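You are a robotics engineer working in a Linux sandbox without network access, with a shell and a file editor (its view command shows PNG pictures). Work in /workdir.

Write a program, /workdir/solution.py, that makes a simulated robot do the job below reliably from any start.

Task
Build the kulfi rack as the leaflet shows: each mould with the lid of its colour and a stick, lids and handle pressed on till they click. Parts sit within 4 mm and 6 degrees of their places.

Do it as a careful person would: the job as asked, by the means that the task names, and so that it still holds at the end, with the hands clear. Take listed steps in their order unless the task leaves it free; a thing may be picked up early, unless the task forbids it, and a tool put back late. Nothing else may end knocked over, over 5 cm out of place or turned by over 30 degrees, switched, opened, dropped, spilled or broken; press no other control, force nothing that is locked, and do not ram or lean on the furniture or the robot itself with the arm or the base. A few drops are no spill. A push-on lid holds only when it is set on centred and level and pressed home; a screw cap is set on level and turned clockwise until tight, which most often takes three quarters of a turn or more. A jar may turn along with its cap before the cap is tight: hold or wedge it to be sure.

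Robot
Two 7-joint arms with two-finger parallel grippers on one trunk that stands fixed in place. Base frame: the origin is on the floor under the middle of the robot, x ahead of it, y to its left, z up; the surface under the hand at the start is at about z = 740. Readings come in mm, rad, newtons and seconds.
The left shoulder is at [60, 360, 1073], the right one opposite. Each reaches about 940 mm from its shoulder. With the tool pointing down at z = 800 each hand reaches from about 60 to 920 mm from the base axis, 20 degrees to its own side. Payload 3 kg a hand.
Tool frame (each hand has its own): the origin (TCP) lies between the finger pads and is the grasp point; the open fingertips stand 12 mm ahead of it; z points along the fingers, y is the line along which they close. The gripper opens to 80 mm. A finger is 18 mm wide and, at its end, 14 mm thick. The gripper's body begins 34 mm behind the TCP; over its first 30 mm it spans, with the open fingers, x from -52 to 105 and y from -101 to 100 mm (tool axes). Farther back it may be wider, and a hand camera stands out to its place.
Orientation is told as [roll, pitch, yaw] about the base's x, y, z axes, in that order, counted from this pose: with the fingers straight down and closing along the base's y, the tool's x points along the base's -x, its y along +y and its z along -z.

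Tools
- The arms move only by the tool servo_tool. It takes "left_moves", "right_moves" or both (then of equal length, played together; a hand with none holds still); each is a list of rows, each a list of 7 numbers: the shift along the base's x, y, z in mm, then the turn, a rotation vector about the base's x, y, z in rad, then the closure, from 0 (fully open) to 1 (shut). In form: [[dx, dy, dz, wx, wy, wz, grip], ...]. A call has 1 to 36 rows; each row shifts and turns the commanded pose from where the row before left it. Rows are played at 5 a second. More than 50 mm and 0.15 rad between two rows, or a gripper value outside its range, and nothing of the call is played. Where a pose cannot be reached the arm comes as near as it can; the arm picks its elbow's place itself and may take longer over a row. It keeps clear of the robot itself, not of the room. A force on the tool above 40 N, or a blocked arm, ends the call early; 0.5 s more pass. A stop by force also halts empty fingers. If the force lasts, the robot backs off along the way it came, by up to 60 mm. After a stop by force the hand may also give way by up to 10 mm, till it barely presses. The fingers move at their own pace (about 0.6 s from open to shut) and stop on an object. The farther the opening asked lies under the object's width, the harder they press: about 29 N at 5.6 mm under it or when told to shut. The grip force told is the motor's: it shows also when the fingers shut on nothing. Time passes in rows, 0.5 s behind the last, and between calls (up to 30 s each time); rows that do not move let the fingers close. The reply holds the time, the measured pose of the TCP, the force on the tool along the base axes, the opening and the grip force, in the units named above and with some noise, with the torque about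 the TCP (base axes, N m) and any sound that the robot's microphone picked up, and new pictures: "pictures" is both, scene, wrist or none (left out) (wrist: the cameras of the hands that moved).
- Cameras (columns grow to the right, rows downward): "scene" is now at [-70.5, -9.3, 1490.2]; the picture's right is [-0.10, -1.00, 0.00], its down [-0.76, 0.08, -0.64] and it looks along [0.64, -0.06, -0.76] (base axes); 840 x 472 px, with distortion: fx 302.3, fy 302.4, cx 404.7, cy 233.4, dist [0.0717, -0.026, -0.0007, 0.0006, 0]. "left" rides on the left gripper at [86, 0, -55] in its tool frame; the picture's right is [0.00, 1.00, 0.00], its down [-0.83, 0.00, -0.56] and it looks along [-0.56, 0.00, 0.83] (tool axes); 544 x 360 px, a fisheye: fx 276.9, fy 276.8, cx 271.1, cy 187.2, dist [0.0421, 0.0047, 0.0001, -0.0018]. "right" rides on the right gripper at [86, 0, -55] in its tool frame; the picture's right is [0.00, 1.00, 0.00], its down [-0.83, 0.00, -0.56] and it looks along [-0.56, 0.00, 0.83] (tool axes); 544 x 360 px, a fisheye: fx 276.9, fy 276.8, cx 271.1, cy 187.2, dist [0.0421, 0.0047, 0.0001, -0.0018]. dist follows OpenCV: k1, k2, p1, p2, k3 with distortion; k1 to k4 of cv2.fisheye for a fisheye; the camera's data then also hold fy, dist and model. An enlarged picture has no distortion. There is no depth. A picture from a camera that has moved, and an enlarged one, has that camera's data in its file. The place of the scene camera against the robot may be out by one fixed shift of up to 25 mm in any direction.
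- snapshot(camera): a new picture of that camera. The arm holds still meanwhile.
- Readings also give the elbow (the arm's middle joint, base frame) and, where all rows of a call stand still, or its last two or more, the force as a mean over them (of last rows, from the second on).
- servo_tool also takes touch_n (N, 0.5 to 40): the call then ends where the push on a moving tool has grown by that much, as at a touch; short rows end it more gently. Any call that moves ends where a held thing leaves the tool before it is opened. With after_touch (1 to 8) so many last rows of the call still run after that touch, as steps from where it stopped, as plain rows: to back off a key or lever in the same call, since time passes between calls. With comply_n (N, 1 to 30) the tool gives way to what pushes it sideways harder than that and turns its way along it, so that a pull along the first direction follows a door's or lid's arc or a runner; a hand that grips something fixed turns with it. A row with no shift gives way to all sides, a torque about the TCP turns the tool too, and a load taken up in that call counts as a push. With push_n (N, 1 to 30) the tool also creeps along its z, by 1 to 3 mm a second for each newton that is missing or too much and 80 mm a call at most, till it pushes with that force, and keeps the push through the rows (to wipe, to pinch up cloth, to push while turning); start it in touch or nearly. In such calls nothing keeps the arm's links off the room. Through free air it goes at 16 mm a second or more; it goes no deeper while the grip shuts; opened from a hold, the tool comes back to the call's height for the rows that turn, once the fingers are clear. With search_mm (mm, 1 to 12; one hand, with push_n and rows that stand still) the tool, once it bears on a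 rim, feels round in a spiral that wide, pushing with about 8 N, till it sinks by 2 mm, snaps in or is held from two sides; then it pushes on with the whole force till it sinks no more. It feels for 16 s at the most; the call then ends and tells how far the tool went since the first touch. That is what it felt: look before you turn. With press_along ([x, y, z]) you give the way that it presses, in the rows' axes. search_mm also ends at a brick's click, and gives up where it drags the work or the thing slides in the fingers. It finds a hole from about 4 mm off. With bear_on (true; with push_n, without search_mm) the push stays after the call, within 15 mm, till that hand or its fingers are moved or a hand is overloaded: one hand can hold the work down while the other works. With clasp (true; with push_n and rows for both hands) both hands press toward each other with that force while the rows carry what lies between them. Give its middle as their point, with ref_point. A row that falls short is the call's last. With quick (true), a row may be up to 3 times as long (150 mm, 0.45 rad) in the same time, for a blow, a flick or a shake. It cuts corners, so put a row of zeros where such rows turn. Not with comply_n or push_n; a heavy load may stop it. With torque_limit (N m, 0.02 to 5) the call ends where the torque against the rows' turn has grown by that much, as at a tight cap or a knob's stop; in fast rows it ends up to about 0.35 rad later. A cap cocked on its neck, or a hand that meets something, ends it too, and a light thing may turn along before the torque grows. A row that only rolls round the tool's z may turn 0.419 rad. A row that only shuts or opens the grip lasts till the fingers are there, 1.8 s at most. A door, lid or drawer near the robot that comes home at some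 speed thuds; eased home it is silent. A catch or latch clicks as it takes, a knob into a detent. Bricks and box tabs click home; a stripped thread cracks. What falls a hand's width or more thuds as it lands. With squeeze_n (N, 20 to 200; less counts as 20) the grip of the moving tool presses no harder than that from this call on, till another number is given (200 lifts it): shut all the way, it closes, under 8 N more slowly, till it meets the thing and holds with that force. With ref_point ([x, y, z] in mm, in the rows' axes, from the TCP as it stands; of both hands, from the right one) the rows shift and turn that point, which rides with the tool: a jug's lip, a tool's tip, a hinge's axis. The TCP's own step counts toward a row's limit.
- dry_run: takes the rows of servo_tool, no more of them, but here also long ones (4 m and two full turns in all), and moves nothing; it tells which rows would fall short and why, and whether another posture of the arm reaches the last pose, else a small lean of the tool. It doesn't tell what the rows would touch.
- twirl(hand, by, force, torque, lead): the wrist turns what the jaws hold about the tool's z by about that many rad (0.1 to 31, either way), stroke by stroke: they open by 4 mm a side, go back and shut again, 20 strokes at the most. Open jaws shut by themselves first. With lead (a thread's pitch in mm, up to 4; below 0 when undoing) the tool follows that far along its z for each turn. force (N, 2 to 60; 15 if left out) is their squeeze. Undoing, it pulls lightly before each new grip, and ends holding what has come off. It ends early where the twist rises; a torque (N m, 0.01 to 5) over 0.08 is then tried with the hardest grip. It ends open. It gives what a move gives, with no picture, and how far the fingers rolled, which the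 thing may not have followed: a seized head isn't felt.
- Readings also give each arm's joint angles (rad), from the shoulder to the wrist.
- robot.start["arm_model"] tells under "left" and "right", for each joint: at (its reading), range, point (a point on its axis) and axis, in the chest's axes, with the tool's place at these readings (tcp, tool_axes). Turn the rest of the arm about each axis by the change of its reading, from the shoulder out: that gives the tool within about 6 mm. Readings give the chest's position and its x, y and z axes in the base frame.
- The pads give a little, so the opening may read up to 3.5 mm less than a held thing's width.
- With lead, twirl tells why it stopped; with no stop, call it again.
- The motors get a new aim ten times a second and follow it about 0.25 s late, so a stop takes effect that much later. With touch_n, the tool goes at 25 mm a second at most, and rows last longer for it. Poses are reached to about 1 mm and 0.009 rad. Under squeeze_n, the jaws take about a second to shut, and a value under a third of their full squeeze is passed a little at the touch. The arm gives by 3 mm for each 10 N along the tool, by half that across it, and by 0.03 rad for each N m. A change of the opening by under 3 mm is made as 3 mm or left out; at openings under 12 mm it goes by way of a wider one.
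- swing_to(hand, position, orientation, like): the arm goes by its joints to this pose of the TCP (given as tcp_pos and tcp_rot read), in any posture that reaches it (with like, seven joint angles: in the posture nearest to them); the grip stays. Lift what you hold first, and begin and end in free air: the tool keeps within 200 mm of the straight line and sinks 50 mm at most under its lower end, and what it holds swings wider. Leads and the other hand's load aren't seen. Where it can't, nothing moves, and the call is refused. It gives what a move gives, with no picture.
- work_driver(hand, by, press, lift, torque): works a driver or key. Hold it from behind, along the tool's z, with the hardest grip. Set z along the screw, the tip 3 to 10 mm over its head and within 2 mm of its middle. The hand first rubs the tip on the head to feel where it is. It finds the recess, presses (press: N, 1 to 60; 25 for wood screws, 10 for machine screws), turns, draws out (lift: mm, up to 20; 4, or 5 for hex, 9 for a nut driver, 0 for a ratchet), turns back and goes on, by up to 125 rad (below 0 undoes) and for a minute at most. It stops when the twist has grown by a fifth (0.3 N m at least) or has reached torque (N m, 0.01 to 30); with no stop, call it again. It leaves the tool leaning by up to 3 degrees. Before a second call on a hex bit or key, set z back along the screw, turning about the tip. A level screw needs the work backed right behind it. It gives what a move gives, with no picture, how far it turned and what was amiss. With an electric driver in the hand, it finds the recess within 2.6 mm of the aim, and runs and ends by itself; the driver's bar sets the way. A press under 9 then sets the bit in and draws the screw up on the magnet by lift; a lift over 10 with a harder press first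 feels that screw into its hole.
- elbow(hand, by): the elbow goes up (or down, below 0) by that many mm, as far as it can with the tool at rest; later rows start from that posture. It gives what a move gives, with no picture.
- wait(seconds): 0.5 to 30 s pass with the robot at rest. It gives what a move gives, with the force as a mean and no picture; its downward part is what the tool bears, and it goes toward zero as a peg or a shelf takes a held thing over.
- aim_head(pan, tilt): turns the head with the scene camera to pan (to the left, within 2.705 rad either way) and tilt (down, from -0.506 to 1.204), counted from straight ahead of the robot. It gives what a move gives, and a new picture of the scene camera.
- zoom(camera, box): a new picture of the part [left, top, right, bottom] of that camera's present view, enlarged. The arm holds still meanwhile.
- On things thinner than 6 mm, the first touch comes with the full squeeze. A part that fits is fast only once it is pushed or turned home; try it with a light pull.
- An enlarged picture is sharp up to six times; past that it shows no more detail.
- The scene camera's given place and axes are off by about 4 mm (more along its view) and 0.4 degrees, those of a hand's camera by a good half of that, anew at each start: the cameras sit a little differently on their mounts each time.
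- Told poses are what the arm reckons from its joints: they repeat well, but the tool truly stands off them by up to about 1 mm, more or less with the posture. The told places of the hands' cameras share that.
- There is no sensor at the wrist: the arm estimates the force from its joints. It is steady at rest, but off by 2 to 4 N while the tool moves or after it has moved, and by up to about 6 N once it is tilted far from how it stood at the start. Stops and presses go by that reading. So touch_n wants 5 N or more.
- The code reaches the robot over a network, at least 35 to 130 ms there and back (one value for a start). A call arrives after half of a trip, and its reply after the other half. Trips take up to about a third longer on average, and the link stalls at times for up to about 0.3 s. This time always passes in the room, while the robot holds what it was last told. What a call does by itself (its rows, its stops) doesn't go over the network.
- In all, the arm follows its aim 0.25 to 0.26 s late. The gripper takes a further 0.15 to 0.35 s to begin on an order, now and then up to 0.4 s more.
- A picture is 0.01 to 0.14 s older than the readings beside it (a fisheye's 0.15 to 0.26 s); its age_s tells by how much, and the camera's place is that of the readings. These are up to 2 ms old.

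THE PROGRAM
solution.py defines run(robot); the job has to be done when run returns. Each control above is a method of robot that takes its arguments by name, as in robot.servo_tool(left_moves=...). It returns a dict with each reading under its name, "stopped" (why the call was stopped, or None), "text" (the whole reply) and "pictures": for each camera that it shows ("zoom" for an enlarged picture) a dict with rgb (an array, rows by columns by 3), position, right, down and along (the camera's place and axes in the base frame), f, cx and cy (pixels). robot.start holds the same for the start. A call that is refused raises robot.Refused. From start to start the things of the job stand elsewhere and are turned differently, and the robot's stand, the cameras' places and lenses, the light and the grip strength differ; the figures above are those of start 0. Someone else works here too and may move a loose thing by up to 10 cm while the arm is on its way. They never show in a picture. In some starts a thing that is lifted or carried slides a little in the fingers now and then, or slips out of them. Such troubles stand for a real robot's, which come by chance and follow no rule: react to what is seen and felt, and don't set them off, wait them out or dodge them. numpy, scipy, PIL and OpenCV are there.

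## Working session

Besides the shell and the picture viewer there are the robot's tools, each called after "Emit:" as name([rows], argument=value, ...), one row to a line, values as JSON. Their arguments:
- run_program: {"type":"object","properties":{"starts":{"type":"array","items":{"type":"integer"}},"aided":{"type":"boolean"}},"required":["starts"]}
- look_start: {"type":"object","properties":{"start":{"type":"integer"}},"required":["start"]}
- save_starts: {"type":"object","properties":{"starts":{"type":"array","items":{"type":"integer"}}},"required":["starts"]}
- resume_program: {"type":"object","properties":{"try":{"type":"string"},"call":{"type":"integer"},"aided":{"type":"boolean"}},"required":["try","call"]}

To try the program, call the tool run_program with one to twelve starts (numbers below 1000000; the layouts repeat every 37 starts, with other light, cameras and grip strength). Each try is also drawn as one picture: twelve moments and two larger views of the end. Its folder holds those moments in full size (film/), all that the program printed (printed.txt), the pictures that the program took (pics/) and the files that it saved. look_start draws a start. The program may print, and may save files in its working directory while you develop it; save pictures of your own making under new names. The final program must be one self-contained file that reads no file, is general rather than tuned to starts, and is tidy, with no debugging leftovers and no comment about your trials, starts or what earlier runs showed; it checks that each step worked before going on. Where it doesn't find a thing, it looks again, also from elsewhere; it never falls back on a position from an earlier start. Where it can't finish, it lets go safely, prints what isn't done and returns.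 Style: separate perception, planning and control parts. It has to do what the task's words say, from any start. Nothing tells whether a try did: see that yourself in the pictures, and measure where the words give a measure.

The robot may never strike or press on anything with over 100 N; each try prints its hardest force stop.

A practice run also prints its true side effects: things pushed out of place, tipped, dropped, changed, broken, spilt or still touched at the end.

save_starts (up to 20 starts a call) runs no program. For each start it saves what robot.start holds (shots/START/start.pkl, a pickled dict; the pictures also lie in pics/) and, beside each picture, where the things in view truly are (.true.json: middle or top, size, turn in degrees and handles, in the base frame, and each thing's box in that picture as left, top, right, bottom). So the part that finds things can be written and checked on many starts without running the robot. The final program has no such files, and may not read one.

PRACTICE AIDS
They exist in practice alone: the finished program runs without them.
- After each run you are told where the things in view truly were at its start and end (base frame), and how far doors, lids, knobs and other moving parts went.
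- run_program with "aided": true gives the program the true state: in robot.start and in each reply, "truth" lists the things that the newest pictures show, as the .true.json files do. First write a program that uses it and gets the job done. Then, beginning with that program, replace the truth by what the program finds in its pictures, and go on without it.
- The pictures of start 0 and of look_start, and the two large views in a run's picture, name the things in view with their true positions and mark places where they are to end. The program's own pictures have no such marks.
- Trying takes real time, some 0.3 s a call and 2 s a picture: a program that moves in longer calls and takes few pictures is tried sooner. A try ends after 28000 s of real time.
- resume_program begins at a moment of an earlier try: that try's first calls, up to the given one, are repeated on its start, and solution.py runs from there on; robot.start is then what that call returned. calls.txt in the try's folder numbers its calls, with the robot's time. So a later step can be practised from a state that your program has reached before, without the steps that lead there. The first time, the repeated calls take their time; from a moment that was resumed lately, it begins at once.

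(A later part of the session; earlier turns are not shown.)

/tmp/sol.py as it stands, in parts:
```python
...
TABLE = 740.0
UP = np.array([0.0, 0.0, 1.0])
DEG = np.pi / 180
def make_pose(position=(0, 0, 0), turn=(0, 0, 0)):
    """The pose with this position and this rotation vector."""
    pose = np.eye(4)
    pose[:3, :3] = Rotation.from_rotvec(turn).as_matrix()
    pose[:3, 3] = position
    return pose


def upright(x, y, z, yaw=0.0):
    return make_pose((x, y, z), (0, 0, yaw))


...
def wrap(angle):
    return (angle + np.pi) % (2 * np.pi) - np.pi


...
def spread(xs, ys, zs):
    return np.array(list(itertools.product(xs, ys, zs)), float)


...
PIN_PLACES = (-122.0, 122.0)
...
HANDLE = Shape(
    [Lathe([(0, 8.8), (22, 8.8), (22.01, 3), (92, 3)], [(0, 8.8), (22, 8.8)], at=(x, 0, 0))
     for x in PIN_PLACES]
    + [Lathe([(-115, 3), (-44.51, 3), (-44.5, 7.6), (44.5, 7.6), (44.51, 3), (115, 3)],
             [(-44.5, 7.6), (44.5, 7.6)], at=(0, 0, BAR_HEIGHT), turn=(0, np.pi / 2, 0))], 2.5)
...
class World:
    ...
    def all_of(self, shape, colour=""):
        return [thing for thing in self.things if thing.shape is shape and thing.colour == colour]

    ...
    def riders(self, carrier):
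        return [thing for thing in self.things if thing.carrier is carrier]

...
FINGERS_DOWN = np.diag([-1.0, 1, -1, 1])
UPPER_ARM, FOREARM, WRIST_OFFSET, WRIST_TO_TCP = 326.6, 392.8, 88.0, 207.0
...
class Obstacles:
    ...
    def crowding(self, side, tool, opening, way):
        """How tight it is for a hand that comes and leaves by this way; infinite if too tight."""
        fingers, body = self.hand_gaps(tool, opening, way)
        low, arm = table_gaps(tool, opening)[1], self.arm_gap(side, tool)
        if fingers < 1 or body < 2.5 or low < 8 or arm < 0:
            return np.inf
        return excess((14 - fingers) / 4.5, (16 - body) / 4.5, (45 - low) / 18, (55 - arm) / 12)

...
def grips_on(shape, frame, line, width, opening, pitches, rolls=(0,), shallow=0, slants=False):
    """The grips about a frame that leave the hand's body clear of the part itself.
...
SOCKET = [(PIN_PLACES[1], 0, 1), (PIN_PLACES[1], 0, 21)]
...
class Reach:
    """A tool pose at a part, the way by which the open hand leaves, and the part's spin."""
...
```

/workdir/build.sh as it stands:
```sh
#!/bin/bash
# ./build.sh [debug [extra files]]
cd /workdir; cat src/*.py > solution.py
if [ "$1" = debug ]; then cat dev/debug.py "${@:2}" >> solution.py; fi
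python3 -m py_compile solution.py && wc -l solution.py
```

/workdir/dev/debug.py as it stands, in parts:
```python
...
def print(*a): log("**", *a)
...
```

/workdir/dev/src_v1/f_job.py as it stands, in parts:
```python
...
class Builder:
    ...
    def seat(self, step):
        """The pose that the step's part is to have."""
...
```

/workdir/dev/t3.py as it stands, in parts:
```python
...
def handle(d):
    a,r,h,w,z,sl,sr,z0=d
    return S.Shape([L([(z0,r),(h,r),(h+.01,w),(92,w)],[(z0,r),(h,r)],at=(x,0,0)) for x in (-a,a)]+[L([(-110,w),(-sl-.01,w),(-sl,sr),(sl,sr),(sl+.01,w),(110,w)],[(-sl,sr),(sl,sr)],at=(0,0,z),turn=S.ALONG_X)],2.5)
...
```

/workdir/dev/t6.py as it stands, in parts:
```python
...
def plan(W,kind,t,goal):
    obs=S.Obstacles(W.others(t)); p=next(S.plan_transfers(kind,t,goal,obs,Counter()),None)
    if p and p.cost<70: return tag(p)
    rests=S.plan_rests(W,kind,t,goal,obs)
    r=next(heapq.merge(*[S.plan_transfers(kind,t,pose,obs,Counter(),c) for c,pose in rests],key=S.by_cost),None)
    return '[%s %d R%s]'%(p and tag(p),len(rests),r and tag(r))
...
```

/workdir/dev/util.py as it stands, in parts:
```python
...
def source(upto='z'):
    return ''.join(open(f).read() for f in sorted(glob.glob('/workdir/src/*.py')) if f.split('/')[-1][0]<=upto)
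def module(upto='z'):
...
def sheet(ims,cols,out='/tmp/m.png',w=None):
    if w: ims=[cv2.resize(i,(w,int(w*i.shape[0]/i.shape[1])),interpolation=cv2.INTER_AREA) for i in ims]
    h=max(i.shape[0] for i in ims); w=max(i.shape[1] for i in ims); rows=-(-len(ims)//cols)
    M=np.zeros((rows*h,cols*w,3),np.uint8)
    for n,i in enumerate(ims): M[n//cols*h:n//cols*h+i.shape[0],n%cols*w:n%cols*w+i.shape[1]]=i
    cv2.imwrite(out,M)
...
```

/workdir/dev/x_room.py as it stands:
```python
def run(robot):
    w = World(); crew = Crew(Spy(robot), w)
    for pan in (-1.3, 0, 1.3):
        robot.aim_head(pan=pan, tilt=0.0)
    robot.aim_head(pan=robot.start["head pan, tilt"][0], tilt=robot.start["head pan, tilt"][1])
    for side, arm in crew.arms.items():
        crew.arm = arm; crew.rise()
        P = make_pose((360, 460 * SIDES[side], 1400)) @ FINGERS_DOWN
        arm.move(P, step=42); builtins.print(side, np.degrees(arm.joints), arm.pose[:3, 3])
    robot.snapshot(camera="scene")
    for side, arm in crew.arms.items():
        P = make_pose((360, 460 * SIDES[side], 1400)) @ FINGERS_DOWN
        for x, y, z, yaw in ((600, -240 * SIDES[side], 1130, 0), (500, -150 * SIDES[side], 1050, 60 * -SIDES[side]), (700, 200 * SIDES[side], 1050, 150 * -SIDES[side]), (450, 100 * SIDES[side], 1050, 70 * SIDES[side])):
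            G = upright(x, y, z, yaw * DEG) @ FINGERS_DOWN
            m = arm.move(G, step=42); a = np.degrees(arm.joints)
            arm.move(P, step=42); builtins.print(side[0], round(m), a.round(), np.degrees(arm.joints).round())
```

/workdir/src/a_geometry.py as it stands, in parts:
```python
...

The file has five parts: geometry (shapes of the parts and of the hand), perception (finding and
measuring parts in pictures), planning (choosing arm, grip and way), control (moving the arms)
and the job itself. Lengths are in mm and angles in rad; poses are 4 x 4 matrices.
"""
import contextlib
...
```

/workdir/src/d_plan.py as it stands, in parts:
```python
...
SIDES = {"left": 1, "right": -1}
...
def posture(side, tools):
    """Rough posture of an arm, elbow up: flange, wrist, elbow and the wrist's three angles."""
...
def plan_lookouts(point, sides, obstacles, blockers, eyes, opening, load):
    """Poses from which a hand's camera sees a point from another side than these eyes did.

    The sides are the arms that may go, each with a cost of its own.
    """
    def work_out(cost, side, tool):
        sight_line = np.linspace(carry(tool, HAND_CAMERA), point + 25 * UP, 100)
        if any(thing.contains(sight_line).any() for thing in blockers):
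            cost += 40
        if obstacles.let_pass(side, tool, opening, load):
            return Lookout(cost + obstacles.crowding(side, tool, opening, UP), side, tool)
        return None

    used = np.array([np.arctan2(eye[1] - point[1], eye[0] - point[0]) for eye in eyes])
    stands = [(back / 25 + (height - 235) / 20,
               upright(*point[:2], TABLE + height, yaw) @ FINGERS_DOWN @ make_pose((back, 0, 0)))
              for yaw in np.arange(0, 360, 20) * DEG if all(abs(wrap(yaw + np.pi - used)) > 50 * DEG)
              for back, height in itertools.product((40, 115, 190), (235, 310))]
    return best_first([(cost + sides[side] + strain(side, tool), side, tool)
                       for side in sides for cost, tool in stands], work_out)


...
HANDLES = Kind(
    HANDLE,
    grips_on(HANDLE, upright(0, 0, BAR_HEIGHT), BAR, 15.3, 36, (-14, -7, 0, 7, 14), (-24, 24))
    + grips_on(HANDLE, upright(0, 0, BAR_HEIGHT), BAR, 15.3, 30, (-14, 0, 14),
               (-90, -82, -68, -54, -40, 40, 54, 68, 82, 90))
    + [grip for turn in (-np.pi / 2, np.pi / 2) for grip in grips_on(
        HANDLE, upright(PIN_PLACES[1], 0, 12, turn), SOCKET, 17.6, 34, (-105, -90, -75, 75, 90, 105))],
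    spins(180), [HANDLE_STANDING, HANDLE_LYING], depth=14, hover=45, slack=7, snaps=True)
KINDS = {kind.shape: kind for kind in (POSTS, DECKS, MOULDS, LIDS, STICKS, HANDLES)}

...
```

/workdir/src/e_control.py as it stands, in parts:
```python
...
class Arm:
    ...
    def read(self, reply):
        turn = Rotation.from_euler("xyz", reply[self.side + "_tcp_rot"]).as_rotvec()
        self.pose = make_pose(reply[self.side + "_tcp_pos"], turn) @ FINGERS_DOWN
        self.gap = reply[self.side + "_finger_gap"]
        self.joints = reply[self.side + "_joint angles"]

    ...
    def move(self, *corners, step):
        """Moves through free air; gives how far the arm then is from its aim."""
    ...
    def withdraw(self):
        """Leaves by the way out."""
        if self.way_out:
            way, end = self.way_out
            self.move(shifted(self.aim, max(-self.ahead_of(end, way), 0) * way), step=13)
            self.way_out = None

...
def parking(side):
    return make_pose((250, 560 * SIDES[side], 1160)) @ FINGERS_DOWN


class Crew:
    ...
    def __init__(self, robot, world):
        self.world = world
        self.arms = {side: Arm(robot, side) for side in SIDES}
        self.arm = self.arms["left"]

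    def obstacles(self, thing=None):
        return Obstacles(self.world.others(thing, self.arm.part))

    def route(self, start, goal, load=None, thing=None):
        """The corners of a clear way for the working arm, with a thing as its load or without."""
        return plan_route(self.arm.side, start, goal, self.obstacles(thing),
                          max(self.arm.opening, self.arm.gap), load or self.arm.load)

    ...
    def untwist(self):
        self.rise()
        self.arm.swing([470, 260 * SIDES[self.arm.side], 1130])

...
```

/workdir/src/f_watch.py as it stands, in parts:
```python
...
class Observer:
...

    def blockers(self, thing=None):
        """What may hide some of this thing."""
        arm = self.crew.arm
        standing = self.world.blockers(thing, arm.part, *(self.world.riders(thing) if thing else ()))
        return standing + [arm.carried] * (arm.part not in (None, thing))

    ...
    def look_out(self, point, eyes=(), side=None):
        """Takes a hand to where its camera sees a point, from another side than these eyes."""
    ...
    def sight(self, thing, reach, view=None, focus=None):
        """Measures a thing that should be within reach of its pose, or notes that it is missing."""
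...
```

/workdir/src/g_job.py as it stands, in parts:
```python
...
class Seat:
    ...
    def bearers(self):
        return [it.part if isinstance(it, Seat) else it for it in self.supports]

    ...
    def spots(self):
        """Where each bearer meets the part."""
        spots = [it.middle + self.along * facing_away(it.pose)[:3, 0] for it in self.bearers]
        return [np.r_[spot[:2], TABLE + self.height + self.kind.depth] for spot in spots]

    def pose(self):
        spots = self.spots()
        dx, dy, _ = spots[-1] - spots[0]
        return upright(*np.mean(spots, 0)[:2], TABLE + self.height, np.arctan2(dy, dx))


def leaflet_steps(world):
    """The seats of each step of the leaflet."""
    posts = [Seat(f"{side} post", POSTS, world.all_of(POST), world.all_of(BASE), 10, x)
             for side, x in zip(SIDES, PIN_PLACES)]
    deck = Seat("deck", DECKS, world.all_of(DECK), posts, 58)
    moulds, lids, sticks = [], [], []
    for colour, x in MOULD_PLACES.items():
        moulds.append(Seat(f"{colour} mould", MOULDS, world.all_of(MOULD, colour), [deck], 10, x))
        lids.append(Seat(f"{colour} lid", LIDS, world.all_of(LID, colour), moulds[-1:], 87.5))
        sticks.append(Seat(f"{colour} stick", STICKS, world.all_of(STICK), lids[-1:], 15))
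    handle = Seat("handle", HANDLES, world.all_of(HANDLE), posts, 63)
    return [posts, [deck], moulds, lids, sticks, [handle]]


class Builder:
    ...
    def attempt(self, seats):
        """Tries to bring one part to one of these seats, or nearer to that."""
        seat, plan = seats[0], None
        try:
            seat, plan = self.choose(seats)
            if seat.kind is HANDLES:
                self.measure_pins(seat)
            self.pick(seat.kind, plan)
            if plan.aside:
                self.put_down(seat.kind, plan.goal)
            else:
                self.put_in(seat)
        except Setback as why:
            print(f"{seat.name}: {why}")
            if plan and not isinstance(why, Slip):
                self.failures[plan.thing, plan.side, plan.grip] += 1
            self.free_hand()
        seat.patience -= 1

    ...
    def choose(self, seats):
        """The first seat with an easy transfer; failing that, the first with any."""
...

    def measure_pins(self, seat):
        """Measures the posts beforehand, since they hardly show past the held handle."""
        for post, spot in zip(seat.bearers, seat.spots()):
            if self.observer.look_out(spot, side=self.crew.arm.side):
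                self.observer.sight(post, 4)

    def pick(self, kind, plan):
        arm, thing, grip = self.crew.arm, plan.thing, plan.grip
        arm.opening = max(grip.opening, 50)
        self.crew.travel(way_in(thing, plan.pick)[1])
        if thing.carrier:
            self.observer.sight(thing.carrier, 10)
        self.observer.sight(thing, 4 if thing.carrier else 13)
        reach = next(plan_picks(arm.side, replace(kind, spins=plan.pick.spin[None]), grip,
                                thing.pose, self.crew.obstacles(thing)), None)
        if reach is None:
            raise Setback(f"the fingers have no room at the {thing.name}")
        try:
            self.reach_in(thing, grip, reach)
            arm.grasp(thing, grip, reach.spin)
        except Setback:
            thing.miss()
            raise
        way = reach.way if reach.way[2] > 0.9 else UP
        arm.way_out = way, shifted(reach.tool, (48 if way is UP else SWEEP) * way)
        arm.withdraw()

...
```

```bash
cd /workdir/dev; ls ../runs/022_start2/pics; python3 - <<'EOF'
from util import *
ims=[]
for r in ('022_start2','022_start5'):
    P=sorted(glob.glob(f'/workdir/runs/{r}/pics/*scene.png'))
    print(P)
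    P=[p for p in P if '000_' not in p]
    for p in [P[0],P[1],P[2],P[-1]]: ims.append(cv2.imread(p))
sheet([ims[i] for i in (0,4,1,5,2,6,3,7)],2,w=640)
EOF
```

```text
000_left.json
000_left.png
000_right.json
000_right.png
000_scene.json
000_scene.png
001_scene.json
001_scene.png
002_scene.json
002_scene.png
003_scene.json
003_scene.png
004_scene.json
004_scene.png
011_scene.json
011_scene.png
['/workdir/runs/022_start2/pics/000_scene.png', '/workdir/runs/022_start2/pics/001_scene.png', '/workdir/runs/022_start2/pics/002_scene.png', '/workdir/runs/022_start2/pics/003_scene.png', '/workdir/runs/022_start2/pics/004_scene.png', '/workdir/runs/022_start2/pics/011_scene.png']
['/workdir/runs/022_start5/pics/000_scene.png', '/workdir/runs/022_start5/pics/001_scene.png', '/workdir/runs/022_start5/pics/002_scene.png', '/workdir/runs/022_start5/pics/003_scene.png', '/workdir/runs/022_start5/pics/004_scene.png', '/workdir/runs/022_start5/pics/011_scene.png']
```

View /tmp/m.png

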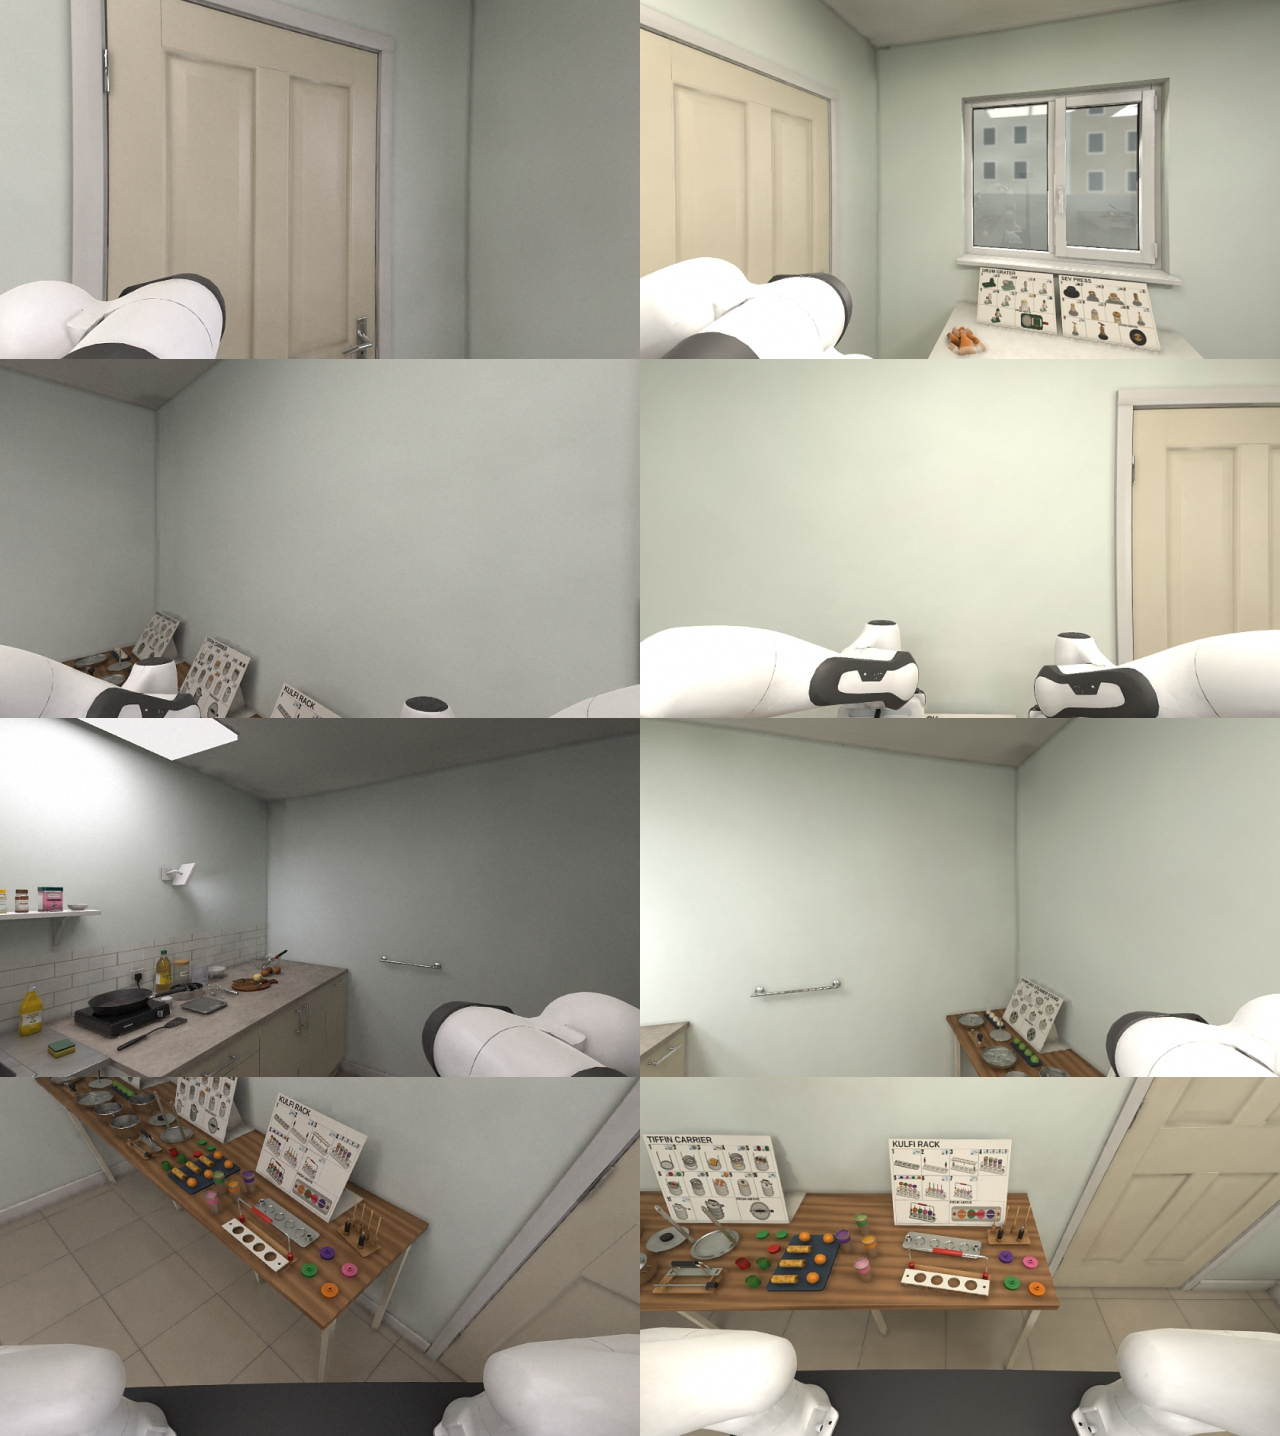

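```bash
cd /workdir; python3 - <<'EOF'
import re
def sub(f,a,b):
    s=open(f).read(); assert s.count(a)==1,(f,a,s.count(a)); open(f,'w').write(s.replace(a,b))
E='src/e_control.py'; F='src/f_watch.py'; G='src/g_job.py'; D='src/d_plan.py'
sub(E,"make_pose((250, 560 * SIDES[side], 1160))","make_pose((360, 460 * SIDES[side], 1400))")
sub(E,'''        arm = self.arm
        arm.withdraw()
        if arm.move(*self.route(arm.aim, goal), step=28 if arm.part else 42) > 8:
''','''        """Takes the working hand to a pose; with no load, it arrives in an easy posture."""
        arm = self.arm
        arm.withdraw()
        miss = arm.move(*self.route(arm.aim, goal), step=28 if arm.part else 42)
        if arm.twisted and not arm.part:
            self.untwist()
            miss = arm.move(*self.route(arm.aim, goal), step=42)
        if miss > 8:
''')
sub(G,'''        spots = self.spots()
        dx, dy, _ = spots[-1] - spots[0]
        return upright(*np.mean(spots, 0)[:2], TABLE + self.height, np.arctan2(dy, dx))
''','''        spots = self.spots()
        dx, dy, _ = spots[1] - spots[0] if len(spots) > 1 else self.bearers[0].pose[:3, 0]
        return upright(*np.mean(spots, 0)[:2], TABLE + self.height, np.arctan2(dy, dx))
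''')
sub(G,"world.all_of(HANDLE), posts, 63)","world.all_of(HANDLE), [deck], 63)")
sub(G,'''            seat, plan = self.choose(seats)
            if seat.kind is HANDLES:
                self.measure_pins(seat)
''','''            seat, plan = self.choose(seats)
            if seat.kind is HANDLES and not plan.aside:
                self.measure_ahead(seat)
''')
sub(G,'''    def measure_pins(self, seat):
        """Measures the posts beforehand, since they hardly show past the held handle."""
        for post, spot in zip(seat.bearers, seat.spots()):
            if self.observer.look_out(spot, side=self.crew.arm.side):
                self.observer.sight(post, 4)
''','''    def measure_ahead(self, seat):
        """Measures a bearer that will hardly show past the held part."""
        if self.observer.look_out(seat.spots()[0], side=self.crew.arm.side):
            self.observer.sight(seat.bearers[0], 6)
''')
sub(G,'''        if thing.carrier:
            self.observer.sight(thing.carrier, 10)
        self.observer.sight(thing, 4 if thing.carrier else 13)
''','''        self.observer.sight(thing, 8 if thing.carrier else 13)
''')
EOF
awk 'length>100{print FILENAME": "FNR": "$0}' src/*.py
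```

```text
src/d_plan.py: 32:     elbow = shoulder + ahead * along + np.sqrt(UPPER_ARM ** 2 - ahead ** 2) * np.cross(along, normal)
src/d_plan.py: 197:               for yaw in np.arange(0, 360, 20) * DEG if all(abs(wrap(yaw + np.pi - used)) > 50 * DEG)
src/d_plan.py: 281:         HANDLE, upright(PIN_PLACES[1], 0, 12, turn), SOCKET, 17.6, 34, (-105, -90, -75, 75, 90, 105))],
src/d_plan.py: 317:     return min((Reach(cost + obstacles.crowding(side, tool, grip.opening, way) + 3 * (way is not UP),
src/d_plan.py: 392:     places = spread(np.arange(-450, 451, 18), np.arange(-450, 451, 18), [0]) + goal[:3, 3] * (1, 1, 0)
src/f_watch.py: 20:         standing = self.world.blockers(thing, arm.part, *(self.world.riders(thing) if thing else ()))
```

```bash
cd /workdir; cat > dev/ed.py <<'EOF'
def sub(f,a,b):
    s=open(f).read(); assert s.count(a)==1,(f,a,s.count(a)); open(f,'w').write(s.replace(a,b))
A,B,C,D,E,F,G=['/workdir/src/'+n+'.py' for n in('a_geometry','b_fit','c_find','d_plan','e_control','f_watch','g_job')]
EOF
cd dev; python3 - <<'EOF'
from ed import *
sub(D,'''    elbow = shoulder + ahead * along + np.sqrt(UPPER_ARM ** 2 - ahead ** 2) * np.cross(along, normal)
''','''    aside = np.sqrt(UPPER_ARM ** 2 - ahead ** 2)
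    elbow = shoulder + ahead * along + aside * np.cross(along, normal)
''')
sub(D,'''    stands = [(back / 25 + (height - 235) / 20,
               upright(*point[:2], TABLE + height, yaw) @ FINGERS_DOWN @ make_pose((back, 0, 0)))
              for yaw in np.arange(0, 360, 20) * DEG if all(abs(wrap(yaw + np.pi - used)) > 50 * DEG)
              for back, height in itertools.product((40, 115, 190), (235, 310))]
''','''    yaws = [yaw for yaw in np.arange(0, 360, 20) * DEG
            if all(abs(wrap(yaw + np.pi - used)) > 50 * DEG)]
    stands = [(back / 25 + (height - 235) / 20,
               upright(*point[:2], TABLE + height, yaw) @ FINGERS_DOWN @ make_pose((back, 0, 0)))
              for yaw, back, height in itertools.product(yaws, (40, 115, 190), (235, 310))]
''')
sub(D,'''    + [grip for turn in (-np.pi / 2, np.pi / 2) for grip in grips_on(
        HANDLE, upright(PIN_PLACES[1], 0, 12, turn), SOCKET, 17.6, 34, (-105, -90, -75, 75, 90, 105))],
''','''    + [grip for turn in (-np.pi / 2, np.pi / 2)
       for grip in grips_on(HANDLE, upright(PIN_PLACES[1], 0, 12, turn), SOCKET, 17.6, 34,
                            (-105, -90, -75, 75, 90, 105))],
''')
sub(D,'''    return min((Reach(cost + obstacles.crowding(side, tool, grip.opening, way) + 3 * (way is not UP),
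                      tool, way, spin) for way in ways), key=by_cost)
''','''    costs = [cost + obstacles.crowding(side, tool, grip.opening, way) + 3 * (way is not UP)
             for way in ways]
    return Reach(min(costs), tool, ways[np.argmin(costs)], spin)
''')
sub(D,'''    places = spread(np.arange(-450, 451, 18), np.arange(-450, 451, 18), [0]) + goal[:3, 3] * (1, 1, 0)
''','''    steps = np.arange(-450, 451, 18)
    places = spread(goal[0, 3] + steps, goal[1, 3] + steps, [0])
''')
sub(F,'''        arm = self.crew.arm
        standing = self.world.blockers(thing, arm.part, *(self.world.riders(thing) if thing else ()))
''','''        arm = self.crew.arm
        standing = self.world.blockers(thing, arm.part, *self.world.riders(thing))
''')
sub(F,"def blockers(self, thing=None):","def blockers(self, thing):")
sub(A,'''The file has five parts: geometry (shapes of the parts and of the hand), perception (finding and
measuring parts in pictures), planning (choosing arm, grip and way), control (moving the arms)
and the job itself. Lengths are in mm and angles in rad; poses are 4 x 4 matrices.
''','''The file has these parts: geometry (shapes of the parts and of the hand), perception (finding and
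measuring parts in pictures), planning (choosing arm, grip and way), control (moving the arms),
keeping track of the things (where to look, and when) and the job itself.
Lengths are in mm and angles in rad; poses are 4 x 4 matrices.
''')
EOF
cd ..; grep -n "self.blockers(" src/f_watch.py | grep "()" ; awk 'length>100{print FILENAME": "FNR": "$0}' src/*.py; ./build.sh debug
```

```text
2284 solution.py
```

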